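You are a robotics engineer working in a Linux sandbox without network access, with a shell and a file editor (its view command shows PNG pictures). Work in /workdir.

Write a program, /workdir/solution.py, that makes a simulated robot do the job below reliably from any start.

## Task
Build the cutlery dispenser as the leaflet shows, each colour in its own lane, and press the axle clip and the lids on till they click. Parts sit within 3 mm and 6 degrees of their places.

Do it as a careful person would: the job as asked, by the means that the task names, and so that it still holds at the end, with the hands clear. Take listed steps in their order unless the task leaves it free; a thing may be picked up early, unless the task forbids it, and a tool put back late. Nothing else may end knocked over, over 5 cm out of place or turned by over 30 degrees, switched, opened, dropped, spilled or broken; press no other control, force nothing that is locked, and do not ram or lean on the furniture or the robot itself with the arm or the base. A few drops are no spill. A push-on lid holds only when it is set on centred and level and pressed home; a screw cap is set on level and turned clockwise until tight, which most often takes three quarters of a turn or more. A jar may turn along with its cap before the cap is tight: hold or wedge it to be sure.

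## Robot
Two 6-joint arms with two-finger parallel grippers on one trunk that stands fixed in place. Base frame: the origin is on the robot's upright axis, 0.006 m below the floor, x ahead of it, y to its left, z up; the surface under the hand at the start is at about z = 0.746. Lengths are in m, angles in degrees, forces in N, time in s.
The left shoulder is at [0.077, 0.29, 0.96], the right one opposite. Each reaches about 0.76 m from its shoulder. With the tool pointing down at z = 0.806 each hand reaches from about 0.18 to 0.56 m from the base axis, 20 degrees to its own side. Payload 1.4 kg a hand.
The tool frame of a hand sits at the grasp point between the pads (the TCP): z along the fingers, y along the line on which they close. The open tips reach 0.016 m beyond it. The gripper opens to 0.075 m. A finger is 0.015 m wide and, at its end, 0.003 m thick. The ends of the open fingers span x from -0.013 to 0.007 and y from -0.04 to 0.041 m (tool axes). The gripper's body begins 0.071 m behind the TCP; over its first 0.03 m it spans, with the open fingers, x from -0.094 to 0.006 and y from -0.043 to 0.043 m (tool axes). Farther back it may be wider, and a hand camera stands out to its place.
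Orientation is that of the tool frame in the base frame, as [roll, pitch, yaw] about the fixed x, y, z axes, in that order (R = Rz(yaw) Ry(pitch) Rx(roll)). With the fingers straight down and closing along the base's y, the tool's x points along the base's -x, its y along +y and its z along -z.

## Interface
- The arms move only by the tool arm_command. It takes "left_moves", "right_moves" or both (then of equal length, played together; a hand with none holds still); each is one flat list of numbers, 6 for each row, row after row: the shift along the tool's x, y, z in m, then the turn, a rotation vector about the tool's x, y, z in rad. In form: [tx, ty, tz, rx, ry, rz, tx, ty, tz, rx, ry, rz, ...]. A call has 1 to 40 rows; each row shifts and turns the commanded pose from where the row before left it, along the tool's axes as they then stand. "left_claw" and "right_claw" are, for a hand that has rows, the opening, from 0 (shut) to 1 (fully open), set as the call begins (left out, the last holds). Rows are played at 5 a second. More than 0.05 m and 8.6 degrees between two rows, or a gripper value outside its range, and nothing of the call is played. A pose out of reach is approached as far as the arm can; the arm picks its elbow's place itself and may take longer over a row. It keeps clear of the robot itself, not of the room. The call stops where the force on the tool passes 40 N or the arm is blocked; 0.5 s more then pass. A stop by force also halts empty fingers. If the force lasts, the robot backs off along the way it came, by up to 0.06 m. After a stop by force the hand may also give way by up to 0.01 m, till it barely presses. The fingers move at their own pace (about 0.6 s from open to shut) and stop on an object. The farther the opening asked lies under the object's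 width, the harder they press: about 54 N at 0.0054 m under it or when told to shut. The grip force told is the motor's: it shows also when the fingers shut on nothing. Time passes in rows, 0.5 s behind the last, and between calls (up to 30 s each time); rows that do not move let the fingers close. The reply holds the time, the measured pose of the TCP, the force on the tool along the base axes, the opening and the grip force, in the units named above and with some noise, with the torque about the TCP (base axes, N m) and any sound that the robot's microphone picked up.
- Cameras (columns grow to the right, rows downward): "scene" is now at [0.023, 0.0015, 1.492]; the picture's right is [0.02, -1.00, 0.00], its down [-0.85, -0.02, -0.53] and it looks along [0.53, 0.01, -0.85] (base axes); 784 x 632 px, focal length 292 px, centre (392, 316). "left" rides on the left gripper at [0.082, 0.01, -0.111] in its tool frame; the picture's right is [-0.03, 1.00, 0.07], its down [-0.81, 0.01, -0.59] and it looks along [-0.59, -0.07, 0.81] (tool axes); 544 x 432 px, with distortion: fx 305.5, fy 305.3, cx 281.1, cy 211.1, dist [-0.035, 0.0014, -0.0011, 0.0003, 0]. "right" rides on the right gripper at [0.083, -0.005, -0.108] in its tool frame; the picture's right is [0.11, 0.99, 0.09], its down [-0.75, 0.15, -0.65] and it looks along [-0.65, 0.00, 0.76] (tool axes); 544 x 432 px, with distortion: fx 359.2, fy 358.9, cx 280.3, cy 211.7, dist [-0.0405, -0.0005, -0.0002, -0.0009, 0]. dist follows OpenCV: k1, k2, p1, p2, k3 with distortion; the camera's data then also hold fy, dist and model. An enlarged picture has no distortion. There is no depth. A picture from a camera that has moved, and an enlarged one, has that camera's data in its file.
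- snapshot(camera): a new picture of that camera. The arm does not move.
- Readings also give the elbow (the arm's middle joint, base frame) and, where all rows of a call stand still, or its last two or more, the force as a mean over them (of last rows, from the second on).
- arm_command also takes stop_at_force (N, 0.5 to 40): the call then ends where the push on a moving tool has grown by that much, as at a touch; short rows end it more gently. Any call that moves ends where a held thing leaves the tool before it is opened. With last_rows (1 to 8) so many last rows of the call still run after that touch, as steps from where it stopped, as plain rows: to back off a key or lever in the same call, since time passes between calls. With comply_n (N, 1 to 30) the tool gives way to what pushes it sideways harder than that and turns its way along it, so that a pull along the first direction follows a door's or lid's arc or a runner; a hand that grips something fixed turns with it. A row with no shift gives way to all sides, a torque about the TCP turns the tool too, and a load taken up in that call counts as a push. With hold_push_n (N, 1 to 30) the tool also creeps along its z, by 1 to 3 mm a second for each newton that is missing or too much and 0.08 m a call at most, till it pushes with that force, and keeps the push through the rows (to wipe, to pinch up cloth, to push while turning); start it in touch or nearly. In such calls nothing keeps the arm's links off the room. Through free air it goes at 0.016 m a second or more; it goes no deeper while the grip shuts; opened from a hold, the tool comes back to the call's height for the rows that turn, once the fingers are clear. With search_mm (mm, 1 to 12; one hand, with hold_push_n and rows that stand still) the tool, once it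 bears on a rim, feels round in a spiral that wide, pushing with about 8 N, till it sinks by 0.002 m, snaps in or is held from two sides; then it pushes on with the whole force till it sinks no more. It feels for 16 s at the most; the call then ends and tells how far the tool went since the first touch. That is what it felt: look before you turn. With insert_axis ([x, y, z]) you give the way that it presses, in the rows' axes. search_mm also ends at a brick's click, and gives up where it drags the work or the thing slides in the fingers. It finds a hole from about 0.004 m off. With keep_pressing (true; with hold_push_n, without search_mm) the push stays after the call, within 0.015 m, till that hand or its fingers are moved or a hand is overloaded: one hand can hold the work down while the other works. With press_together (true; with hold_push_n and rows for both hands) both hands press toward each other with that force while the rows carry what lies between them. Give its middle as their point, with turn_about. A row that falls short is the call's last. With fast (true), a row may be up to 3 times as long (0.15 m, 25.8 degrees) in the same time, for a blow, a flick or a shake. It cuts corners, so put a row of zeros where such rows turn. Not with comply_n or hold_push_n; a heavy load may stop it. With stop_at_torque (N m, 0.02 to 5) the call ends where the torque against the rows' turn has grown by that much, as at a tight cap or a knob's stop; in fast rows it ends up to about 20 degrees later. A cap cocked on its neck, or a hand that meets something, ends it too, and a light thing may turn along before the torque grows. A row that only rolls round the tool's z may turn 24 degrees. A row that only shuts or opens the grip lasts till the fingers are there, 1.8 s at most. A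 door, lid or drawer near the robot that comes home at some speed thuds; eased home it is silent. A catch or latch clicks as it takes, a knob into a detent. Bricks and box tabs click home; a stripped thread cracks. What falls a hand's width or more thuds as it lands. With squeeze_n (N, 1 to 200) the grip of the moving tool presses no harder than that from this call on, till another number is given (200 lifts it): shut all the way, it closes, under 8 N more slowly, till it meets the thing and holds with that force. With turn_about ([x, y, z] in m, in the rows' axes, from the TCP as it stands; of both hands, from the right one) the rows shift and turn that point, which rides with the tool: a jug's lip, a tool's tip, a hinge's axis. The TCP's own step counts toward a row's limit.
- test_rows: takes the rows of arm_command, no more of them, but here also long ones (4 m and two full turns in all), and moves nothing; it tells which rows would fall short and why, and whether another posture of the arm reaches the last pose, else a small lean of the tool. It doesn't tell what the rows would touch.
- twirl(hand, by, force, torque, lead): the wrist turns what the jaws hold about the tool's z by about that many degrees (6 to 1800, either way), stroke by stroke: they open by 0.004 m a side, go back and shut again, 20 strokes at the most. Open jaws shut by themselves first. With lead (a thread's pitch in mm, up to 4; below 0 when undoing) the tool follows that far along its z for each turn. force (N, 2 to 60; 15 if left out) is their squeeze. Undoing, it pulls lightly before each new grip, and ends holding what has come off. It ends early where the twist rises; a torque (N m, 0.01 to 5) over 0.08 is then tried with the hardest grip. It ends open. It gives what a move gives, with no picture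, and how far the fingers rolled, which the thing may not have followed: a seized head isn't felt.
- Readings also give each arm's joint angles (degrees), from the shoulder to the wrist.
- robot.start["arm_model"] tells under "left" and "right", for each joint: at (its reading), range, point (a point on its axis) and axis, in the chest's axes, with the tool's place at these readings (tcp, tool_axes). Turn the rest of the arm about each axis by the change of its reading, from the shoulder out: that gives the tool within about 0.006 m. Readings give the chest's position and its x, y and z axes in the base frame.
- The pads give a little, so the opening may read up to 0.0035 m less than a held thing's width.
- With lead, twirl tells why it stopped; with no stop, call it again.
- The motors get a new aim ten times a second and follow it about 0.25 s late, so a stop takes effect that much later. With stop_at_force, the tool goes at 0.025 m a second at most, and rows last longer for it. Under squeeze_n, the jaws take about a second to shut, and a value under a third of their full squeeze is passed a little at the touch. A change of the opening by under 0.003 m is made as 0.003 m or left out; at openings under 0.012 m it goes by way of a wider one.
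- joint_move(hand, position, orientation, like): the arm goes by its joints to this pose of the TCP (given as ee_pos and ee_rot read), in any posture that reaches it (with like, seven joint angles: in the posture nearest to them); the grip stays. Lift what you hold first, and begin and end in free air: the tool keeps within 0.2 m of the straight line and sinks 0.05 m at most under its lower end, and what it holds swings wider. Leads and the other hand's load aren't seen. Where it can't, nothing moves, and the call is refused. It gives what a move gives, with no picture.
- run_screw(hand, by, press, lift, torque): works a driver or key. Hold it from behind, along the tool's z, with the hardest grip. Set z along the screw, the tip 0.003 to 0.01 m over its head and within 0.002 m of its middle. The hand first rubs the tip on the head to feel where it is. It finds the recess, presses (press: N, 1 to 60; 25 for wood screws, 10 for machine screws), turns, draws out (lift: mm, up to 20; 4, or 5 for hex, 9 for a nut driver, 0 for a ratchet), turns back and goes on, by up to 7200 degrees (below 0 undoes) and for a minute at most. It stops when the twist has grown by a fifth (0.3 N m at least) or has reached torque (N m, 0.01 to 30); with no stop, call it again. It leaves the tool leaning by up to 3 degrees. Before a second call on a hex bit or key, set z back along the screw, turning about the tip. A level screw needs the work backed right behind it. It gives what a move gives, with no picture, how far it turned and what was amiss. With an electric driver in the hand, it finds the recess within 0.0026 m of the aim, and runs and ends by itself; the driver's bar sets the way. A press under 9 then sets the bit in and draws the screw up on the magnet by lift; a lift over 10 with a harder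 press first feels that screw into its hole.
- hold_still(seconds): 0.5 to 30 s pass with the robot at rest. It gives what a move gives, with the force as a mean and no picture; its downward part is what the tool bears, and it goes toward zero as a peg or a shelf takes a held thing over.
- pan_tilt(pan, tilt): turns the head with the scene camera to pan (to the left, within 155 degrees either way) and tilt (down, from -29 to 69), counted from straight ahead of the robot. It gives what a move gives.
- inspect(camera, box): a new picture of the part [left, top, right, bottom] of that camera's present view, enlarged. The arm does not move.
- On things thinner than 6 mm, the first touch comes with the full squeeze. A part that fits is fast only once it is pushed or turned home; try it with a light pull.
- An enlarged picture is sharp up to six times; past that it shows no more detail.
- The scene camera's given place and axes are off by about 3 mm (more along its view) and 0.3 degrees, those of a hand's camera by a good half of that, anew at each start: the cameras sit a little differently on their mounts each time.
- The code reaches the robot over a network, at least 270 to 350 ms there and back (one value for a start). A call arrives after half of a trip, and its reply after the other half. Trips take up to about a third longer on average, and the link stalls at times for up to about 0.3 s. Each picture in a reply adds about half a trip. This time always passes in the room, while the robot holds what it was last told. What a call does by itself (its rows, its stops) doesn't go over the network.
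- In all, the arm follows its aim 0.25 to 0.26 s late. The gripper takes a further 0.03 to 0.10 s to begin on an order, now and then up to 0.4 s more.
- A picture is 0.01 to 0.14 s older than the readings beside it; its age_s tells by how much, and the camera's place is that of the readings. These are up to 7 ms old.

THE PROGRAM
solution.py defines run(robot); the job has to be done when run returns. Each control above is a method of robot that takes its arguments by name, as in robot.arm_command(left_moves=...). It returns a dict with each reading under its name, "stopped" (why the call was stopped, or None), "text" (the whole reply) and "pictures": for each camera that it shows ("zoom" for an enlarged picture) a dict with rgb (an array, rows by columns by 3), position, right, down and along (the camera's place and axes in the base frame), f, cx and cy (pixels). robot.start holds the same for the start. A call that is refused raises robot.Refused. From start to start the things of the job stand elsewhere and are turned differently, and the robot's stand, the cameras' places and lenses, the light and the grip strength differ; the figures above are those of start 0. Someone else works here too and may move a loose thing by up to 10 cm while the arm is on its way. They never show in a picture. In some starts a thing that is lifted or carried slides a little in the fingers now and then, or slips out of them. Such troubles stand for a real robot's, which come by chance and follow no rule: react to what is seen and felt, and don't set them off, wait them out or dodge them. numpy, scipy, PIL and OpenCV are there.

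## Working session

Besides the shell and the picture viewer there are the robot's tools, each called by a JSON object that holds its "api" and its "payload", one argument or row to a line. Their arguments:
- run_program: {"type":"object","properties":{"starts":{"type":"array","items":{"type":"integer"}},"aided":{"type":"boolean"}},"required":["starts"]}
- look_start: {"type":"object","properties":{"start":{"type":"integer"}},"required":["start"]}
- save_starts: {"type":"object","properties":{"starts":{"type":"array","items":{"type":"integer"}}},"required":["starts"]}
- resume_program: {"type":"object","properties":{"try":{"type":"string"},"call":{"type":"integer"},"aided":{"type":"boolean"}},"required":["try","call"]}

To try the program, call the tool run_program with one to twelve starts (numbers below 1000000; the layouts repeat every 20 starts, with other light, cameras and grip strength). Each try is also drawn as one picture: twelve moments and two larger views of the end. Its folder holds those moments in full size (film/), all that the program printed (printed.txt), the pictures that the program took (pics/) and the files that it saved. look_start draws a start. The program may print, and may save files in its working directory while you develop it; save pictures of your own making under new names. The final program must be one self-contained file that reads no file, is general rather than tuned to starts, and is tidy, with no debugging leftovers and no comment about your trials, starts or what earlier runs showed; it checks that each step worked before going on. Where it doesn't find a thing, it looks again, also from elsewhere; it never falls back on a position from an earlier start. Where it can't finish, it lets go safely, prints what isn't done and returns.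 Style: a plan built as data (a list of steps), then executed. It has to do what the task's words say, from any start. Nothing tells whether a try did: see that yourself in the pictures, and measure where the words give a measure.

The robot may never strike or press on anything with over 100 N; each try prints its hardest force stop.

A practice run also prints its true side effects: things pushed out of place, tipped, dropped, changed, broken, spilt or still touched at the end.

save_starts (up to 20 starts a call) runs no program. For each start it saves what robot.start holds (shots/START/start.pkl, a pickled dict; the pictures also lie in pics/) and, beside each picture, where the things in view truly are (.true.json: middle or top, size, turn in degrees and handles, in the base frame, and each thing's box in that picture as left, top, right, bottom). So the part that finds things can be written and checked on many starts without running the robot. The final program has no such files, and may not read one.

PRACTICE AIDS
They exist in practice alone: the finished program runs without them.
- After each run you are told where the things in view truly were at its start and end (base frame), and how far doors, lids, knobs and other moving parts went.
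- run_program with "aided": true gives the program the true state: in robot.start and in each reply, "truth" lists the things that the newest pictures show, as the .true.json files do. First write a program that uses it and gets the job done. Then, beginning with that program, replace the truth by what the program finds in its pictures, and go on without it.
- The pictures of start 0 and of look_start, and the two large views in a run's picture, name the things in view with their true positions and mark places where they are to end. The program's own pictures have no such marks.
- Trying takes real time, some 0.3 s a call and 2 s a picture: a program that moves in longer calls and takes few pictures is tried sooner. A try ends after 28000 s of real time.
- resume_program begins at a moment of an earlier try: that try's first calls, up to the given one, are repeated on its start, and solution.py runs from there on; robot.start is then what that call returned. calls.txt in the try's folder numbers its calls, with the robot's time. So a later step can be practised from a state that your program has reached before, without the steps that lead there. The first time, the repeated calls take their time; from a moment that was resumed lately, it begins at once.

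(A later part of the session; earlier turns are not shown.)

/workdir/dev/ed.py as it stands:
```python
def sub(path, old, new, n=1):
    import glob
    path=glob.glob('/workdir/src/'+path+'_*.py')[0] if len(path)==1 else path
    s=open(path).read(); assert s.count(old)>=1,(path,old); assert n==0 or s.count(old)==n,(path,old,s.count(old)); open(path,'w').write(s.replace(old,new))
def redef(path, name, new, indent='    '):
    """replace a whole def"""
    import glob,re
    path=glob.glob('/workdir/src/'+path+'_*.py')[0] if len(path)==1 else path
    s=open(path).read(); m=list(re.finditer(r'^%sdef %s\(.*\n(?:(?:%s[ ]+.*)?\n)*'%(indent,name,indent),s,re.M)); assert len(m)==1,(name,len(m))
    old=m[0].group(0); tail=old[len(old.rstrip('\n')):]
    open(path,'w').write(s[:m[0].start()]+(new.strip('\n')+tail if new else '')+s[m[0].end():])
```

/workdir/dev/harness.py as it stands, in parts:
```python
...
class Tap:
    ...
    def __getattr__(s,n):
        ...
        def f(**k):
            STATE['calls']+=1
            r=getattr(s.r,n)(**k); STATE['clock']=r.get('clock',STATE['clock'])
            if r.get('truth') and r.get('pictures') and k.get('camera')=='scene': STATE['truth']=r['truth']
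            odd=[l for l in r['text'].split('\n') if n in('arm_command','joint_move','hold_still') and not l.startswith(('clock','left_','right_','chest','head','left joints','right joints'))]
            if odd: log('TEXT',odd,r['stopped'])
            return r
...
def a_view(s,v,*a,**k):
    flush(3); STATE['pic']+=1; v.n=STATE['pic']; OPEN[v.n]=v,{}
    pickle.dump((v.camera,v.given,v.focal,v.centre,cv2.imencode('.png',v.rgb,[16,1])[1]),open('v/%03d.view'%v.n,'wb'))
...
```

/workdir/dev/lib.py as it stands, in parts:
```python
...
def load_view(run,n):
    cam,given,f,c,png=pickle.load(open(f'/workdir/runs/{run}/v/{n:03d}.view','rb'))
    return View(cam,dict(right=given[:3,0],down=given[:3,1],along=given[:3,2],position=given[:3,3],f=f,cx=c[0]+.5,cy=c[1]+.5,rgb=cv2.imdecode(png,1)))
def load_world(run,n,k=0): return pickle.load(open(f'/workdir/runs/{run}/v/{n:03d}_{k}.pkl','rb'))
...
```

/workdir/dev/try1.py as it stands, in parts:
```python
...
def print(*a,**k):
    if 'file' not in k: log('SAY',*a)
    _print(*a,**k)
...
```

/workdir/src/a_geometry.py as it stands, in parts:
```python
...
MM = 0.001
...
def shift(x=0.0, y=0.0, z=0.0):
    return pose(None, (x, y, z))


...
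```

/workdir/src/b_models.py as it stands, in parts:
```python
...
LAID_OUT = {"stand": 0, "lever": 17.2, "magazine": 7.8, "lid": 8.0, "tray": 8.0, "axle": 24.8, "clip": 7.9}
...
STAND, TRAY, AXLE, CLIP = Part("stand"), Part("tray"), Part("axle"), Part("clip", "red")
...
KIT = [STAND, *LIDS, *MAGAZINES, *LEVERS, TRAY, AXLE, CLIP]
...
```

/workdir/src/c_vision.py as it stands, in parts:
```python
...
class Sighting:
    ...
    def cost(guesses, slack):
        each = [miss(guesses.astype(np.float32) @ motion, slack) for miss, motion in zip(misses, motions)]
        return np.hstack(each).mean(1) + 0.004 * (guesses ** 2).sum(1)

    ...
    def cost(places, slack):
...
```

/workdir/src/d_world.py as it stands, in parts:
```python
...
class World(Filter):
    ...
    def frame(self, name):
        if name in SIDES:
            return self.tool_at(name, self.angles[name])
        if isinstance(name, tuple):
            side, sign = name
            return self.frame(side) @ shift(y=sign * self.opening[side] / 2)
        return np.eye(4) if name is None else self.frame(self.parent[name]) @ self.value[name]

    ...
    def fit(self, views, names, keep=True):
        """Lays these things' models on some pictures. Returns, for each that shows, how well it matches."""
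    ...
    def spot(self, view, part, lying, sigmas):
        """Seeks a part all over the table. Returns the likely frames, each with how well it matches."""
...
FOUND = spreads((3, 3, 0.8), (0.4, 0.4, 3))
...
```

```bash
cd /workdir && sed -i "s/'left joints','right joints'))/'left joints','right joints','stops so far'))/" dev/harness.py && sed -i -E "/TEXT \['stops so far: [0-9]'\] None/d" runs/030*/log.txt; dmesg 2>/dev/null | grep -i -E "oom|killed" | tail -4 | cut -c1-220; cat dev/r1.py; grep -n "^def \|^class \|    def " src/a_geometry.py src/c_vision.py | cut -c1-110 | sed 's/src\///'
```

```text
from lib import *
def load(i):
    r=pickle.load(open(f'../shots/{i}/start.pkl','rb')); t=json.load(open(glob.glob(f'../shots/{i}/pics/*scene*.true.json')[0]))
    return r,t
if __name__=='__main__':
  for i in range(20):
    r,t=load(i)
    if i==0: print(type(t), list(t)[:5] if isinstance(t,dict) else t[0], {k:v for k,v in r['pictures']['left'].items() if k!='rgb'})
    B,s=truth_frames(t['things'] if isinstance(t,dict) else t); ch={sd:Chain(r['arm_model'][sd],r['chest position']) for sd in SIDES}
    if i==0:
        for sd in SIDES:
            q=np.radians([20,30,60,40,70,50]); print((ch[sd].solve(ch[sd].tool(q))-q)/DEG)
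    S=shift(.015)@B[STAND]
    def least(sd,p,up,yaw=0):
        for t in range(0,95,5):
            if all(ch[sd].slack(ch[sd].solve(S@hand_at(np.array(p)*MM*s+[0,0,u],yaw,t)))>6 for u in(0,up)): return '%2d'%t
        return '--'
    print('%2d'%i,'lid',' '.join(least('left',(30,l,172),.02)+'/'+least('right',(30,l,172),.02) for l in LANES),' mag',' '.join(least('left',(35,l,155),.04) for l in LANES),
      ' mid',' '.join(least('left',(90,l,155),.04) for l in LANES),' lever',least('left',(-50,-66,80),.04),' clip',least('left',(-10,110,100),.03),least('right',(-15,110,95),.025),least('right',(-10,105,95),.025,90),' tray',least('right',(-93,0,28),.04,90))
a_geometry.py:27:def unit(v):
a_geometry.py:32:def turn(vector):
a_geometry.py:36:def turn_vector(matrix):
a_geometry.py:40:def pose(rotation=None, position=(0, 0, 0)):
a_geometry.py:48:def shift(x=0.0, y=0.0, z=0.0):
a_geometry.py:52:def spin(x=0.0, y=0.0, z=0.0):
a_geometry.py:57:def inverse(frame):
a_geometry.py:61:def carry(frame, points):
a_geometry.py:65:def from_axes(axes, position):
a_geometry.py:70:def nudged(frame, step):
a_geometry.py:75:def step_between(a, b):
a_geometry.py:80:def gap(a, b):
a_geometry.py:86:def twists(frame):
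a_geometry.py:95:def heading(frame):
a_geometry.py:101:def box(x, y, z):
a_geometry.py:105:def prism(profile, y):
a_geometry.py:110:def ring(radius, y, x=0.0, z=0.0):
a_geometry.py:115:def rod(*stations):
a_geometry.py:119:def rectangle(x, y, z):
a_geometry.py:124:def level(half_x, half_y, z):
a_geometry.py:128:def rounded(half_x, half_y, cut, z):
a_geometry.py:133:class Solid:
a_geometry.py:136:    def __init__(self, pieces):
a_geometry.py:150:    def distance(self, points):
a_geometry.py:155:    def hides(self, eye, points, margin):
a_geometry.py:172:class Shape(Solid):
a_geometry.py:175:    def __init__(self, pieces, lines=(), spacing=2.0):
a_geometry.py:212:    def clearance(self, other, frames, enough):
a_geometry.py:224:    def _filled_around(self, points, tangents, across):
c_vision.py:10:def ramp(values, low, high):
c_vision.py:14:def camera_frame(picture):
c_vision.py:18:class View:
c_vision.py:21:    def __init__(self, camera, picture):
c_vision.py:38:    def project(self, points):
c_vision.py:42:    def rays(self, pixels):
c_vision.py:46:    def shows(self, pixels, border=4):
c_vision.py:49:    def tint(self, colour):
c_vision.py:64:    def edges(self):
c_vision.py:72:    def reaches(self):
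c_vision.py:82:def read_at(image, pixels):
c_vision.py:88:class Outline:
c_vision.py:91:    def __init__(self, view, eye, shape, frame, scale, colour, hidden, pitch=5.0):
c_vision.py:125:    def __len__(self):
c_vision.py:128:    def find_edges(self, reach):
c_vision.py:146:    def _contrast(self, line, which, sideways, inward=0.0):
c_vision.py:151:    def _bar_contrast(self, line, which):
c_vision.py:155:        def streaks(*depths):
c_vision.py:161:    def blur(self):
c_vision.py:165:    def match(self, expected, spread):
c_vision.py:173:    def evidence(self, motion, spread):
c_vision.py:189:class Sighting:
c_vision.py:196:def misfit(outlines):
c_vision.py:210:    def look_up(maps, layer, at):
c_vision.py:215:    def miss(moves, slack):
c_vision.py:222:def search(sightings, root, rng):
c_vision.py:238:    def cost(guesses, slack):
c_vision.py:254:def at_height(view, eye, pixels, heights):
c_vision.py:260:def edge_guesses(view, eye, points, tangents, tint, count, rng):
c_vision.py:274:def scan(view, eye, part, lying, scale, tint, rng):
c_vision.py:290:    def cost(places, slack):
```

```bash
cd /workdir && sed -n 18,127p src/c_vision.py; sed -n 186,326p src/c_vision.py; sed -n 150,171p src/a_geometry.py
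```

```text
class View:
    """A picture without distortion, with the maps of colour and edges that are made from it."""

    def __init__(self, camera, picture):
        self.camera = camera
        self.given = camera_frame(picture)
        self.focal = float(picture["f"])
        self.centre = np.array([picture["cx"], picture["cy"]], float) - 0.5
        self.rgb = np.ascontiguousarray(picture["rgb"], np.uint8)
        if picture.get("dist") is not None:
            lens = np.array([[self.focal, 0, self.centre[0]], [0, picture["fy"], self.centre[1]], [0, 0, 1]])
            plain = lens.copy()
            plain[1, 1] = self.focal
            self.rgb = cv2.undistort(self.rgb, lens, np.array(picture["dist"], float), None, plain)
        self.size = np.array(self.rgb.shape[1::-1])
        smooth = cv2.GaussianBlur(self.rgb.astype(np.float32), (0, 0), 0.8)
        self.tone = np.sqrt(smooth + 4)
        self.hsv = cv2.split(cv2.cvtColor(smooth, cv2.COLOR_RGB2HSV))
        self._tints = {}

    def project(self, points):
        """Pixels of points that are given in the camera's axes."""
        return self.focal * points[..., :2] / np.maximum(points[..., 2:], 1e-3) + self.centre

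    def rays(self, pixels):
        pixels = np.asarray(pixels, float)
        return np.concatenate([(pixels - self.centre) / self.focal, np.ones(pixels.shape[:-1] + (1,))], -1)

    def shows(self, pixels, border=4):
        return ((pixels > border) & (pixels < self.size - 1 - border)).all(-1)

    def tint(self, colour):
        """How well each pixel has that colour, from 0 to 1; "plain" is none of the strong colours."""
        if colour not in self._tints:
            hue, saturation, value = self.hsv
            if colour == "plain":
                match = 1 - ramp(saturation, 0.45, 0.65) * ramp(value * saturation, 25, 45)
            else:
                middle, width, least = HUES[colour]
                off = np.abs(hue - middle)
                match = (ramp(np.minimum(off, 360 - off), width + 6, width - 4)
                         * ramp(saturation, least - 0.08, least + 0.08) * ramp(value * saturation, 6, 16))
            self._tints[colour] = match.astype(np.float32)
        return self._tints[colour]

    def edges(self):
        """The edge pixels and the way that each of them faces."""
        dx, dy = (cv2.Sobel(self.tone, cv2.CV_32F, *order, scale=25) for order in ((1, 0), (0, 1)))
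        on_edge = cv2.Canny(dx.astype(np.int16), dy.astype(np.int16), 18, 36, L2gradient=True) > 0
        sine, cosine = (cv2.blur(term.sum(2), (3, 3))[on_edge] for term in (2 * dx * dy, dx * dx - dy * dy))
        return np.argwhere(on_edge)[:, ::-1], np.arctan2(sine, cosine) / 2

    def reaches(self):
        """For each of some directions, how far each pixel is from an edge that faces that way."""
        pixels, facing = self.edges
        blanks = np.ones((DIRECTIONS, *self.rgb.shape[:2]), np.uint8)
        for index, blank in enumerate(blanks):
            like = np.abs((facing / math.pi * DIRECTIONS - index + DIRECTIONS / 2) % DIRECTIONS - DIRECTIONS / 2) < 0.9
            blank[pixels[like, 1], pixels[like, 0]] = 0
        return np.array([cv2.distanceTransform(blank, cv2.DIST_L2, 3) for blank in blanks])


def read_at(image, pixels):
    grid = pixels.reshape(len(pixels), -1, 2).astype(np.float32)
    values = cv2.remap(image, grid, None, cv2.INTER_LINEAR, borderMode=cv2.BORDER_REPLICATE)
    return values.reshape(pixels.shape[:-1] + image.shape[2:])


class Outline:
    """The edge points of one shape that a view should show, and how they move with the shape."""

    def __init__(self, view, eye, shape, frame, scale, colour, hidden, pitch=5.0):
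        self.view, self.colour = view, colour
        to_camera = inverse(eye) @ frame
        local = carry(to_camera, shape.points * scale)
        pixels = view.project(local)
        run = view.project(local + shape.tangents @ to_camera[:3, :3].T * shape.spacing * scale) - pixels
        length = np.linalg.norm(run, axis=1)
        own_eye = carry(inverse(frame), eye[:3, 3]) / scale
        facing = np.einsum("nkj,nj->nk", shape.normals, unit(own_eye - shape.points))
        rim = facing[:, 0] * facing[:, 1] < 0
        chosen = np.flatnonzero((local[:, 2] > 0.03) & view.shows(pixels) & (shape.rank < length / pitch)
                                & (facing.max(1) >= 0) & (rim | ~shape.smooth))
        chosen = chosen[~shape.hides(own_eye, shape.points[chosen], -0.05 * MM)]
        chosen = chosen[~hidden(carry(frame, shape.points[chosen] * scale))]
        self.chosen, self.edge = chosen, shape.edge[chosen]
        self.pixels, self.along = pixels[chosen], unit(run[chosen])
        self.across = self.along[:, ::-1] * [1, -1]
        local = local[chosen]
        self.pixel_size = local[:, 2] / view.focal
        axes = eye[:3, :3].T
        by_shift = (axes[:2] - (local[:, :2] / local[:, 2:])[:, :, None] * axes[2]) / self.pixel_size[:, None, None]
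        points = self.points = carry(eye, local)
        by_scale = by_shift @ (points - frame[:3, 3])[:, :, None]
        self.motion = np.concatenate([by_shift, np.cross(points[:, None], by_shift), by_scale], axis=2)
        outward = np.einsum("nij,nj->ni", by_shift, shape.normals[chosen].sum(1) @ frame[:3, :3].T)
        self.across[(outward * self.across).sum(1) < 0] *= -1
        self.rim = rim[chosen]
        self.bar = shape.shaft[chosen] * scale / self.pixel_size
        self.slope = np.einsum("ni,nij->nj", self.across, self.motion)
        self.offsets = self.strengths = None
        # Short edges and those of a rare direction, like the ends of a rod, count for more.
        directions = self.across.T @ self.across / max(len(chosen), 1) + 0.05 * np.eye(2)
        self.worth = np.sqrt((self.across @ np.linalg.inv(directions) * self.across).sum(1) * shape.emphasis[chosen])

    def __len__(self):
        return len(self.chosen)



@dataclass
class Sighting:
    """A thing's outline in one view, and how it moves and grows there with each of the filter's entries."""
    name: object
    outline: Outline
    rates: np.ndarray


def misfit(outlines):
    """Some of one view's outline points, and a function that tells how badly they fit when they are moved."""
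    view = outlines[0].view
    worth = np.cumsum(np.concatenate([outline.worth for outline in outlines]))
    count = min(len(worth), 200)
    some = np.searchsorted(worth, (np.arange(count) + 0.5) / count * worth[-1])
    pixels = np.vstack([outline.pixels for outline in outlines])[some].astype(np.float32) + 0.5
    across = np.vstack([outline.across for outline in outlines])[some].astype(np.float32)
    inset = 2 * across * np.concatenate([outline.rim for outline in outlines])[some, None]
    colours = sorted({outline.colour for outline in outlines})
    colour = np.concatenate([np.full(len(outline), colours.index(outline.colour)) for outline in outlines])[some]
    facing = np.rint(np.arctan2(across[:, 1], across[:, 0]) / math.pi * DIRECTIONS).astype(int) % DIRECTIONS
    tints, (width, height) = np.stack([view.tint(name) for name in colours]), view.size

    def look_up(maps, layer, at):
        column = np.clip(at[..., 0].astype(np.int32), 0, width - 1)
        row = np.clip(at[..., 1].astype(np.int32), 0, height - 1)
        return maps.ravel()[(layer * height + row) * width + column]

    def miss(moves, slack):
        at = pixels + moves.reshape(len(moves), -1, 2)
        return np.minimum(look_up(view.reaches, facing, at) / slack, 1) + 0.5 * (1 - look_up(tints, colour, at - inset))

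    return some, miss


def search(sightings, root, rng):
    """The step, a mix of the root's columns, that lays the outlines on edges."""
    misses, motions = [], []
    for _, group in itertools.groupby(sightings, lambda sighting: sighting.outline.view):
        group = list(group)
        some, miss = misfit([sighting.outline for sighting in group])
        motion = np.vstack([sighting.outline.motion @ (sighting.rates @ root) for sighting in group])
        misses.append(miss)
        motions.append(motion[some].reshape(2 * len(some), -1))
    motion = np.vstack(motions)
    _, sizes, axes = np.linalg.svd(motion / math.sqrt(len(motion) / 2), full_matrices=False)
    axes, sizes = axes[sizes > 0.7], sizes[sizes > 0.7]
    if not len(sizes):
        return np.zeros(len(root))
    motions = [(axes @ motion.T).astype(np.float32) for motion in motions]

    def cost(guesses, slack):
        each = [miss(guesses.astype(np.float32) @ motion, slack) for miss, motion in zip(misses, motions)]
        return np.hstack(each).mean(1) + 0.004 * (guesses ** 2).sum(1)

    count = int(np.clip(120 * sizes[0], 300, 3000))
    guesses = np.vstack([np.zeros(len(sizes)), rng.normal(size=(count, len(sizes))) * rng.uniform(0.4, 1.4, (count, 1))])
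    stride = max(0.3 * sizes[0], 2.0)
    while True:
        best = guesses[np.argsort(cost(guesses, 2.5 + 1.5 * stride))[:30]]
        if stride < 0.6:
            return root @ (best[0] @ axes)
        noise = rng.normal(size=(450, len(sizes))) * np.minimum(stride / sizes, 0.6) * rng.uniform(0.2, 1, (450, 1))
        guesses = np.vstack([best, np.repeat(best, 15, axis=0) + noise])
        stride *= 0.75


def at_height(view, eye, pixels, heights):
    """Where the rays through these pixels pass those heights."""
    rays = view.rays(pixels) @ eye[:3, :3].T
    return eye[:3, 3] + rays * ((heights - eye[2, 3]) / np.minimum(rays[:, 2], -1e-3))[:, None]


def edge_guesses(view, eye, points, tangents, tint, count, rng):
    """Places (x, y, heading) that each lay one of a model's level edges on an edge of the picture."""
    pixels, facing = view.edges
    tinted = np.flatnonzero(tint[pixels[:, 1], pixels[:, 0]] > 0.5)
    seen = rng.choice(tinted, min(count, 15 * len(tinted)))
    own = rng.choice(np.flatnonzero(np.abs(tangents[:, 2]) < 0.3), len(seen))
    along = np.c_[-np.sin(facing[seen]), np.cos(facing[seen])] * rng.choice([-1, 1], (len(seen), 1))
    spots, ahead = (at_height(view, eye, at, points[own, 2]) for at in (pixels[seen], pixels[seen] + along))
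    angles = np.arctan2(*(ahead - spots).T[1::-1]) - np.arctan2(*tangents[own].T[1::-1])
    origins = spots @ [1, 1j, 0] - np.exp(1j * angles) * (points[own] @ [1, 1j, 0])
    inside = ((spots > WORK_AREA.min(0)) & (spots < WORK_AREA.max(0)))[:, :2].all(1)
    return np.c_[origins.real, origins.imag, angles][inside]


def scan(view, eye, part, lying, scale, tint, rng):
    """The likeliest few places (x, y, heading) of a part that lies as that frame does, moved about."""
    shape, turned = part.shape, 60 if part == STAND else 180
    lying = shift(*-carry(lying, shape.middle * scale)[:2]) @ lying
    above = carry(inverse(lying), lying[:3, 3] + [-0.4, 0, 1])
    open_edges = np.flatnonzero(shape.normals.any((1, 2)) & ~shape.hides(above, shape.points, -0.05 * MM)
                                & (~shape.smooth | ((shape.normals @ unit(above)).prod(1) < 0)))
    emphasis = np.cumsum(np.sqrt(shape.emphasis[open_edges]))
    some = open_edges[np.searchsorted(emphasis, (np.arange(70) + 0.5) / 70 * emphasis[-1])]
    upright = lying[:3, :3].T
    points = carry(lying, shape.points[some] * scale)
    ends = np.c_[np.vstack([points, points + shape.tangents[some] @ upright * MM]), np.ones(2 * len(some))]
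    normals = shape.normals[some] @ upright
    reaches, near_tint = view.reaches, cv2.dilate(tint, np.ones((3, 3), np.uint8))
    middle_of_tint = cv2.erode(tint, np.ones((5, 5), np.uint8)) * (part.colour != "plain")

    def cost(places, slack):
        frames = np.tile(np.eye(4), (len(places), 1, 1))
        frames[:, :3, :3] = Rotation.from_rotvec(places[:, 2:] * UP).as_matrix()
        frames[:, :2, 3] = places[:, :2]
        local = ends.astype(np.float32) @ (inverse(eye) @ frames)[:, :3].transpose(0, 2, 1).astype(np.float32)
        pixels, ahead = np.split(view.project(local), 2, axis=1)
        run = ahead - pixels
        facing = np.rint(np.arctan2(-run[..., 0], run[..., 1]) / math.pi * DIRECTIONS).astype(int) % DIRECTIONS
        toward = np.einsum("gi,gij->gj", eye[:3, 3] - lying[2, 3] * UP - frames[:, :3, 3], frames[:, :3, :3])
        first, second = toward @ normals[:, 0].T > 0, toward @ normals[:, 1].T > 0
        column, row = np.clip(pixels + 0.5, 0, view.size - 1).astype(int).transpose(2, 0, 1)
        miss = (np.minimum(reaches[facing, row, column] / slack, 1) + 1 - near_tint[row, column]
                + (first != second) * middle_of_tint[row, column])
        miss[~view.shows(pixels)] = 1.2
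        return (miss * (first | second)).sum(1) / np.maximum((first | second).sum(1), 1)

    guesses = edge_guesses(view, eye, points, shape.tangents[some] @ upright, near_tint, 60000, rng)
    guesses = guesses[np.cos(guesses[:, 2]) >= math.cos(turned * DEG)][:60000 if part.colour == "plain" else 5000]
    if len(guesses) < 50:
        return []
    pixel = (eye[2, 3] - lying[2, 3]) / view.focal
    units = np.array([pixel, pixel, 1.5 * pixel / shape.radius])
    costs = np.concatenate([cost(chunk, 9) for chunk in np.array_split(guesses, 1 + len(guesses) // 3000)])
    places = guesses[np.argsort(costs)[:200]]
    lengthwise = np.linalg.svd(points[:, :2] - points[:, :2].mean(0))[2][0] @ [1, 1j] * shape.radius
    for stride, kept in ((4, 200), (3, 150), (3, 100), (2.5, 100), (2, 70), (2, 70), (1.5, 50), (1, 50), (0.6, 50)):
        tries = places[:, None] + rng.normal(size=(len(places), 28, 3)) * units * stride * (np.arange(28) > 12)[:, None]
        # A long part fits almost as well when it is slid lengthwise or turned end for end.
        slides = np.exp(1j * places[:, 2:]) * lengthwise * rng.normal(0, 0.2, (len(places), 12))
        tries[:, :12] += np.stack([slides.real, slides.imag, np.resize([0, math.pi * (turned > 90)], slides.shape)], -1)
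        costs = cost(tries.reshape(-1, 3), 2 + 1.5 * stride).reshape(len(places), -1)
        places = tries[np.arange(len(places)), costs.argmin(1)][np.argsort(costs.min(1))[:kept]]
    distinct = []
    for place in places:
        if all(np.abs((place - known) / units).max() > 4 for known in distinct):
            distinct.append(place)
    return [shift(x, y) @ spin(z=angle / DEG) @ lying for x, y, angle in distinct[:6]]
    def distance(self, points):
        """A lower bound of each point's distance from the solid; negative inside it."""
        heights = self.planes[:, :3] @ points.T.astype(np.float32) + self.planes[:, 3:]
        return np.maximum.reduceat(heights, self.firsts).min(0)

    def hides(self, eye, points, margin):
        """For each point, whether the solid, grown by the margin, lies between it and the eye."""
        rays = eye - points
        along = np.clip(((self.middle - points) * rays).sum(1) / (rays * rays).sum(1), 0, 1)
        near = np.linalg.norm(points + along[:, None] * rays - self.middle, axis=1) < self.radius + 2 * abs(margin)
        hidden = np.zeros(len(points), bool)
        if near.any():
            heights = self.planes[:, :3] @ points[near].T.astype(np.float32) + self.planes[:, 3:] - np.float32(margin)
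            rates = self.planes[:, :3] @ rays[near].T.astype(np.float32)
            rates[rates == 0] = 1e-9
            crossing = -heights / rates
            enter = np.maximum.reduceat(np.where(rates < 0, crossing, 0), self.firsts)
            leave = np.minimum.reduceat(np.where(rates > 0, crossing, 1), self.firsts)
            hidden[near] = (np.maximum(enter, 0) < np.minimum(leave, 1)).any(0)
        return hidden
```

```bash
cd /workdir && tail -3 runs/030_start45/calls.txt; ls -la --time-style=full-iso runs/030_start45/v | tail -3; ls -la --time-style=full-iso runs/030_start45/ | tail -9 | cut -c30-; cat > tmp/mem.py <<'E'
exec(open('/workdir/dev/lib.py').read())
import resource
def rss(t): print(t, resource.getrusage(resource.RUSAGE_SELF).ru_maxrss//1024,'MB', round(time.process_time()))
rss('import')
names,w=load_world('030_start45',5)
views=[load_view('030_start45',n) for n in (2,3,4)]
w.fit([load_view('030_start45',5)],[STAND])
for part in KIT[1:6]:
    for v in views:
        f=w.spot(v,part,shift(z=w.frame('table')[2,3]+LAID_OUT[part.kind]*w.scale*MM),FOUND)
        print([round(x[0],2) for x in f],end=' ')
    rss(part)
E
python3 tmp/mem.py | sed 's/np.float64//g'; tail -12 runs/030_start57/log.txt | cut -c1-160
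```

```text
16 22.1 s inspect
17 23.7 s inspect
18 26.9 s inspect
-rw-r--r-- 1 agent agent 149674 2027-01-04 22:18:14.670087766 +0000 014_0.pkl
-rw-r--r-- 1 agent agent 605919 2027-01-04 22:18:27.622266090 +0000 015.view
-rw-r--r-- 1 agent agent 162997 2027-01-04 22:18:28.291653179 +0000 015_0.pkl
096 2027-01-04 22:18:16.756801190 +0000 ..
315 1970-01-01 00:00:00.000000000 +0000 calls.txt
096 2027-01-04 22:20:36.068807066 +0000 film
122 1970-01-01 00:00:00.000000000 +0000 film.png
 87 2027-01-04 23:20:49.683064909 +0000 log.txt
096 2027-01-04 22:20:31.996806894 +0000 pics
  0 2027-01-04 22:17:25.893662279 +0000 printed.txt
812 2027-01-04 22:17:25.600974159 +0000 solution.py
096 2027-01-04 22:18:28.284801676 +0000 v
import 86 MB 1
[(0.59), (0.59), (0.6)] [(0.88), (0.88), (0.88)] [(0.88), (0.88), (0.88), (0.88)] green lid 240 MB 2
[(0.5), (0.49), (0.5)] [(0.44), (0.44), (0.44)] [(0.87), (0.88), (0.87), (0.88), (0.88), (0.87)] orange lid 243 MB 4
[(0.63), (0.62), (0.61)] [(0.84), (0.84), (0.63)] [(0.84), (0.84), (0.84)] blue lid 249 MB 5
[(0.81), (0.81)] [(0.62), (0.62), (0.62), (0.62)] [(0.36), (0.36)] green magazine 249 MB 6
[(0.75), (0.76), (0.75)] [(0.17), (0.08), (0.16), (0.18), (0.07), (0.08)] [(0.33), (0.33), (0.32)] orange magazine 252 MB 7
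1073    settled 0.48
1073     fit #172 stand 0.79 (s0.81/583 r0.77/167 l0.85/474) d0.1 a0.0, orange le 0.76, blue leve 0.80
1073     fit #172 blue maga 0.84 (s0.84/98 r0.86/88 l0.83/251) d0.4 a0.0
1073     fit #172 blue maga 0.84 (s0.84/98 r0.86/88 l0.83/251) d0.5 a0.1
1073    watch [-0.5 -0.  27.  -0.5 -0.4 -0.2] sd [0.4 0.3 0.3 0.1 0.2 0.2]
1078    mv r 2 T0 err [ 0.   0.2  0.2  0.4 -0.   0. ] F [ 1.  1. -1.] [ 3.2  1.2 28.  -0.4 -1.  -0.2]
1079    mv r 2 T0 err [ 0.  -0.2 -0.1 -0.  -0.1  0.2] F [-0.  0. -2.] [-0.9 -1.4 14.9 -1.1  0.3 -0.2]
1079    slide_in right blue magazine 0.0000
1081     mv r 2 T0 err [-0.   0.2 -0.   0.1  0.1  0. ] F [-1. -0.  0.] [ 0.5  0.4  8.4 -1.   0.3  0. ]
1083     mv r 2 T0 err [ 0.1 -0.2  0.2 -0.1  0.   0.1] F [-3. -0. -1.] [ 0.2 -0.  -1.  -1.3  0.9  0.1]
1083   centre right blue magazine
1083  CHECKPOINT end call 460
```

```bash
cd /workdir && ls -la --time-style=full-iso runs/030_start56/v | tail -3 | cut -c25-; ls -la --time-style=full-iso runs/030_start56/pics | tail -1| cut -c25-; ls runs/030_start57/v | tail -5; cat > tmp/mem.py <<'E'
exec(open('/workdir/dev/lib.py').read())
import resource,faulthandler; faulthandler.enable()
def rss(t): print(t, resource.getrusage(resource.RUSAGE_SELF).ru_maxrss//1024,'MB', round(time.process_time()))
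for run in ('030_start45','030_start56'):
    n=int(sorted(glob.glob(f'runs/{run}/v/*_0.pkl'))[-1][-9:-6])
    names,w=load_world(run,n); print(run,n,names,w.fit([load_view(run,n)],names))
    views=[load_view(run,n) for n in (2,3,4)]
    for part in KIT:
        if part in w.parent: continue
        for v in views:
            f=w.spot(v,part,shift(z=w.frame('table')[2,3]+LAID_OUT[part.kind]*w.scale*MM),FOUND)
            print([round(x[0],2) for x in f][:2],end=' ')
        rss(part)
n=int(sorted(glob.glob(f'runs/030_start57/v/*_0.pkl'))[-1][-9:-6])
names,w=load_world('030_start57',n); print(n,np.isfinite(w.covariance).all())
print(w.fit([load_view('030_start57',int(f[-8:-5])) for f in sorted(glob.glob('runs/030_start57/v/*.view')) if int(f[-8:-5])>=n],names))
E
python3 tmp/mem.py 2>&1| sed 's/np.float64//g' | tail -30 | cut -c1-200
```

```text
 559681 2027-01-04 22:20:37.458653766 +0000 015.view
 162998 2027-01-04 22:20:38.151638372 +0000 015_0.pkl
 507871 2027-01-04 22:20:55.060807867 +0000 016.view
 489806 1970-01-01 00:00:00.000000000 +0000 022_zoom.png
175_0.pkl
176.jpg
176.view
177.jpg
177.view
030_start45 15 [Part(kind='tray', colour='plain')] {Part(kind='tray', colour='plain'): (0.8541471471923374)}
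[(0.46), (0.61)] [] [(0.77), (0.74)] axle 239 MB 4
[] [] [(0.83), (0.83)] clip 242 MB 4
030_start56 15 [Part(kind='tray', colour='plain')] {Part(kind='tray', colour='plain'): (0.8497898055492441)}
[(0.49)] [] [] axle 251 MB 7
[] [] [(0.76), (0.76)] clip 251 MB 8
175 True
Traceback (most recent call last):
  File "/workdir/tmp/mem.py", line 16, in <module>
    print(w.fit([load_view('030_start57',int(f[-8:-5])) for f in sorted(glob.glob('runs/030_start57/v/*.view')) if int(f[-8:-5])>=n],names))
          ~~~~~^^^^^^^^^^^^^^^^^^^^^^^^^^^^^^^^^^^^^^^^^^^^^^^^^^^^^^^^^^^^^^^^^^^^^^^^^^^^^^^^^^^^^^^^^^^^^^^^^^^^^^^^^^^^^^^^^^^^^^^^^^^^
  File "/workdir/src/d_world.py", line 291, in fit
    step = search(sightings, axes * np.sqrt(np.abs(variances)), self.rng)
  File "/workdir/src/c_vision.py", line 232, in search
    _, sizes, axes = np.linalg.svd(motion / math.sqrt(len(motion) / 2), full_matrices=False)
                     ~~~~~~~~~~~~~^^^^^^^^^^^^^^^^^^^^^^^^^^^^^^^^^^^^^^^^^^^^^^^^^^^^^^^^^^
numpy.linalg.LinAlgError: SVD did not converge
```

```bash
cd /workdir && cat > tmp/e.py <<'E'
exec(open('dev/ed.py').read())
sub('c','''    _, sizes, axes = np.linalg.svd(motion / math.sqrt(len(motion) / 2), full_matrices=False)
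    axes, sizes = axes[sizes > 0.7], sizes[sizes > 0.7]
''','''    variances, axes = np.linalg.eigh(2 * motion.T @ motion / len(motion))
    axes, sizes = axes.T[variances > 0.5], np.sqrt(variances[variances > 0.5])
''')
sub('c','120 * sizes[0]','120 * sizes.max()')
sub('c','0.3 * sizes[0]','0.3 * sizes.max()')
sub('c','np.array([cv2.distanceTransform(blank, cv2.DIST_L2, 3) for blank in blanks])','np.array([cv2.distanceTransform(blank, cv2.DIST_L2, 3).astype(np.float16) for blank in blanks])')
sub('c','return maps.ravel()[(layer * height + row) * width + column]','return maps.ravel()[(layer * height + row) * width + column].astype(np.float32)')
sub('c','reaches[facing, row, column] / slack','reaches[facing, row, column] / np.float32(slack)')
sub('c','''    def cost(places, slack):
        frames''','''    def cost(places, slack):
        if len(places) > 1000:
            return np.concatenate([cost(half, slack) for half in np.array_split(places, 2)])
        frames''')
sub('c','''    costs = np.concatenate([cost(chunk, 9) for chunk in np.array_split(guesses, 1 + len(guesses) // 3000)])
    places = guesses[np.argsort(costs)[:200]]
''','''    places = guesses[np.argsort(cost(guesses, 9))[:200]]
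''')
E
python3 tmp/e.py; python3 tmp/mem.py 2>&1| sed 's/np.float64//g' | tail -5 | cut -c1-200; sed -i 's/flush(3); STATE/flush(2); STATE/' dev/harness.py;  ./lg 030_start46 600 700 'settled|lever' | cut -c1-130 | awk 'NR<8 || NR>20' | head -64
```

```text
030_start56 15 [Part(kind='tray', colour='plain')] {Part(kind='tray', colour='plain'): (0.8495555332416076)}
[(0.47)] [] [] axle 264 MB 7
[] [] [(0.74), (0.76)] clip 264 MB 8
175 True
{Part(kind='stand', colour='plain'): (0.7745103716656995), Part(kind='lever', colour='green'): (0.8647835714692391), Part(kind='lever', colour='orange'): (0.768861609496967), Part(kind='axle', colour=
 605 mv r 47 F [-6 0 -1] [-3.9 -251.6 -1.4 -0.5 0.7 0.2]
 605 post_lookout right axle 0.1307
 612 mv l 22 F [0 0 2] 
 612 fit #105 stand 0.82 (r0.86/341 l0.81/329) d0.3 a0.0, tray 0.78, orange le 0.85
 612 fit #105 axle 0.63 (s0.70/88 r0.78/77 l0.70/79) d4.3 a0.3
 612 fit #105 axle 0.63 (s0.69/85 r0.79/78 l0.69/79) d4.4 a0.2
 612 watch [-4.4 -254.3 1 -0.7 0.7 0.3] sd [0.7 0.7 0.7 0.3 0.9 0.2]
 634 fit #111 axle 0.60 (s0.58/63 r0.80/74 l0.65/79) d3.2 a0.3
 634 watch [-0.3 -242.2 0.8 -0.5 0.2 -0.4] sd [0.6 0.7 0.7 0.3 0.9 0.2]
 639 mv r 2 F [-4 -3 0] [0 -242.1 0.7 -0.6 0.2 -0.4]
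 641 mv r 2 F [-2 -2 0] [0.5 -242.1 0.7 -0.5 0.1 -0.3]
 643 mv r 2 F [0 -4 1] [0.6 -242.1 0.8 -0.5 0.1 -0.3]
 645 mv r 2 F [-5 -4 0] [-0.3 -241.9 0.6 -0.6 0.3 -0.3]
 647 mv r 2 F [-3 -4 0] [-1.5 -241.9 0.6 -0.5 0.6 -0.7]
 649 mv r 2 F [-2 -3 1] [-1.3 -241.9 0.6 -0.5 0.6 -0.7]
 649 fit #114 stand 0.80 (r0.84/353 l0.81/328) d0.1 a0.0, tray 0.81, orange le 0.83
 649 fit #114 axle 0.56 (s0.55/74 r0.79/75 l0.68/82) d0.3 a0.1
 649 fit #114 axle 0.56 (s0.54/76 r0.79/78 l0.66/81) d1.6 a0.2
 649 watch [-1.7 -242 1 -0.6 0.7 -0.7] sd [0.6 0.7 0.6 0.2 0.9 0.2]
 654 mv r 2 F [-4 -3 1] [1.8 -242 0.7 -0.6 -0.1 -0.1]
 656 mv r 2 F [-3 -3 0] [-0.5 -242 0.7 -0.6 0.4 -0.4]
 658 mv r 2 F [-4 -4 1] [-0.8 -242 0.7 -0.6 0.5 -0.5]
 660 mv r 2 F [-4 -3 0] [-1.1 -242 0.8 -0.6 0.5 -0.6]
 662 mv r 2 F [-1 -4 0] [-1 -242 0.9 -0.6 0.5 -0.6]
 664 mv r 2 F [-6 -3 -1] [-1.7 -242 0.9 -0.6 0.7 -0.5]
 666 mv r 2 T0 F [-2 -6 1] [-0.5 -241.2 0.8 -0.6 0.4 -0.7]
 668 mv r 4 T0 F [6 -7 0] [-0.3 -238.5 3.2 -0.7 0 -0.8]
 668 slide_in right axle 0.1307
 670 mv r 2 T0 F [0 -6 2] [0.2 -238.7 1.4 -0.7 -0.1 -0.5]
 672 mv r 2 T1 F [1 -7 0] [-0.5 -238.5 1.4 -0.7 0.1 -0.4]
 674 mv r 2 T2 F [-5 -7 1] [-0.7 -238.3 1.1 -0.7 0.2 -0.4]
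 676 mv r 2 T4 F [-3 -3 -1] [-11.3 -211.8 -4.2 2.2 3.1 1.4]
 678 mv r 7 T0 F [4 -7 0] [-10.3 -210.9 4.2 -3.2 2.2 -0.7]
 680 mv r 3 T1 F [-4 -3 -1] [-1.3 -212 -1.6 0 0.2 -0.6]
 682 mv r 2 T2 F [-3 -7 1] [-0.4 -211.2 -1.5 0.1 0 -0.5]
 684 mv r 2 T4 F [-5 -4 -2] [-2.3 -197.1 -4.7 1.6 0.7 1]
 687 mv r 6 T0 F [-2 -8 -1] [-8.8 -193.8 3.4 -2.6 1.7 -0.8]
 689 mv r 3 T1 F [-5 -4 0] [-0.8 -194.4 -1.6 -0.3 0.1 -0.5]
 691 mv r 2 T2 F [-7 -8 1] [-0.5 -193.5 -2.2 -0.1 0.1 -0.4]
 692 mv r 2 T4 F [5 -6 -2] [0.1 -193.1 0.1 -0.1 0 -0.4]
 694 mv r 2 T5 F [2 -9 -1] [-1.2 -192.9 -0.3 -0.1 0.2 -0.6]
 696 mv r 2 T5 F [2 -10 -3] [-0.5 -192.5 0.3 0 0.1 -0.6]
 696 fit #117 stand 0.31 (r0.43/410 l0.25/329) d0.0 a0.0, tray 0.31, orange le 0.03
 696 fit #117 stand 0.31 (r0.42/413 l0.25/329) d0.0 a0.0
 696 fit #117 stand 0.42 (r0.48/418 l0.37/328) d0.0 a0.0
 696 SAY thread the axle: the stand is not where it was
 696 recover
 696 withdraw left
```

```bash
cd /workdir && ./lg 030_start46 560 634 'settled|lever|mv' | cut -c1-130 | tail -22; ./vw 030_start46 2 700 115 116 114
```

```text
 564 fit #102 green lid 0.82 (r0.81/125) d1.0 a0.4, orange li 0.86, blue lid 0.85
 564 fit #102 axle 0.82 (r0.84/78) d0.2 a0.5
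 567 fit #103 green lid 0.81 (r0.83/110) d0.2 a0.1, orange li 0.86, blue lid 0.85
 567 fit #103 axle 0.78 (r0.78/90) d0.8 a0.1
 570 fit #104 axle 0.56 (r0.57/109) d0.3 a0.0
 575 close_on right axle grip([0 100 -7] z[0 0.5 -0.87] c0.5)
 576 fingers (0, 200) 0.0048 58.3
 576 lift right
 582 insert right axle 0.1307
 605 post_lookout right axle 0.1307
 612 fit #105 stand 0.82 (r0.86/341 l0.81/329) d0.3 a0.0, tray 0.78, orange le 0.85
 612 fit #105 axle 0.63 (s0.70/88 r0.78/77 l0.70/79) d4.3 a0.3
 612 fit #105 axle 0.63 (s0.69/85 r0.79/78 l0.69/79) d4.4 a0.2
 612 watch [-4.4 -254.3 1 -0.7 0.7 0.3] sd [0.7 0.7 0.7 0.3 0.9 0.2]
 619 fit #108 stand 0.82 (r0.86/354 l0.82/330) d0.1 a0.0, tray 0.78, orange le 0.83
 619 fit #108 axle 0.59 (s0.59/75 r0.78/78 l0.71/81) d0.2 a0.1
 619 fit #108 axle 0.63 (s0.61/67 r0.79/75 l0.70/79) d3.5 a0.1
 619 watch [-1.8 -242.8 0.2 -0.5 0.6 -0.2] sd [0.6 0.7 0.6 0.2 0.9 0.2]
 634 fit #111 stand 0.80 (r0.84/355 l0.81/328) d0.1 a0.0, tray 0.80, orange le 0.84
 634 fit #111 axle 0.54 (s0.50/69 r0.79/75 l0.69/81) d0.4 a0.1
 634 fit #111 axle 0.60 (s0.58/63 r0.80/74 l0.65/79) d3.2 a0.3
 634 watch [-0.3 -242.2 0.8 -0.5 0.2 -0.4] sd [0.6 0.7 0.7 0.3 0.9 0.2]
```

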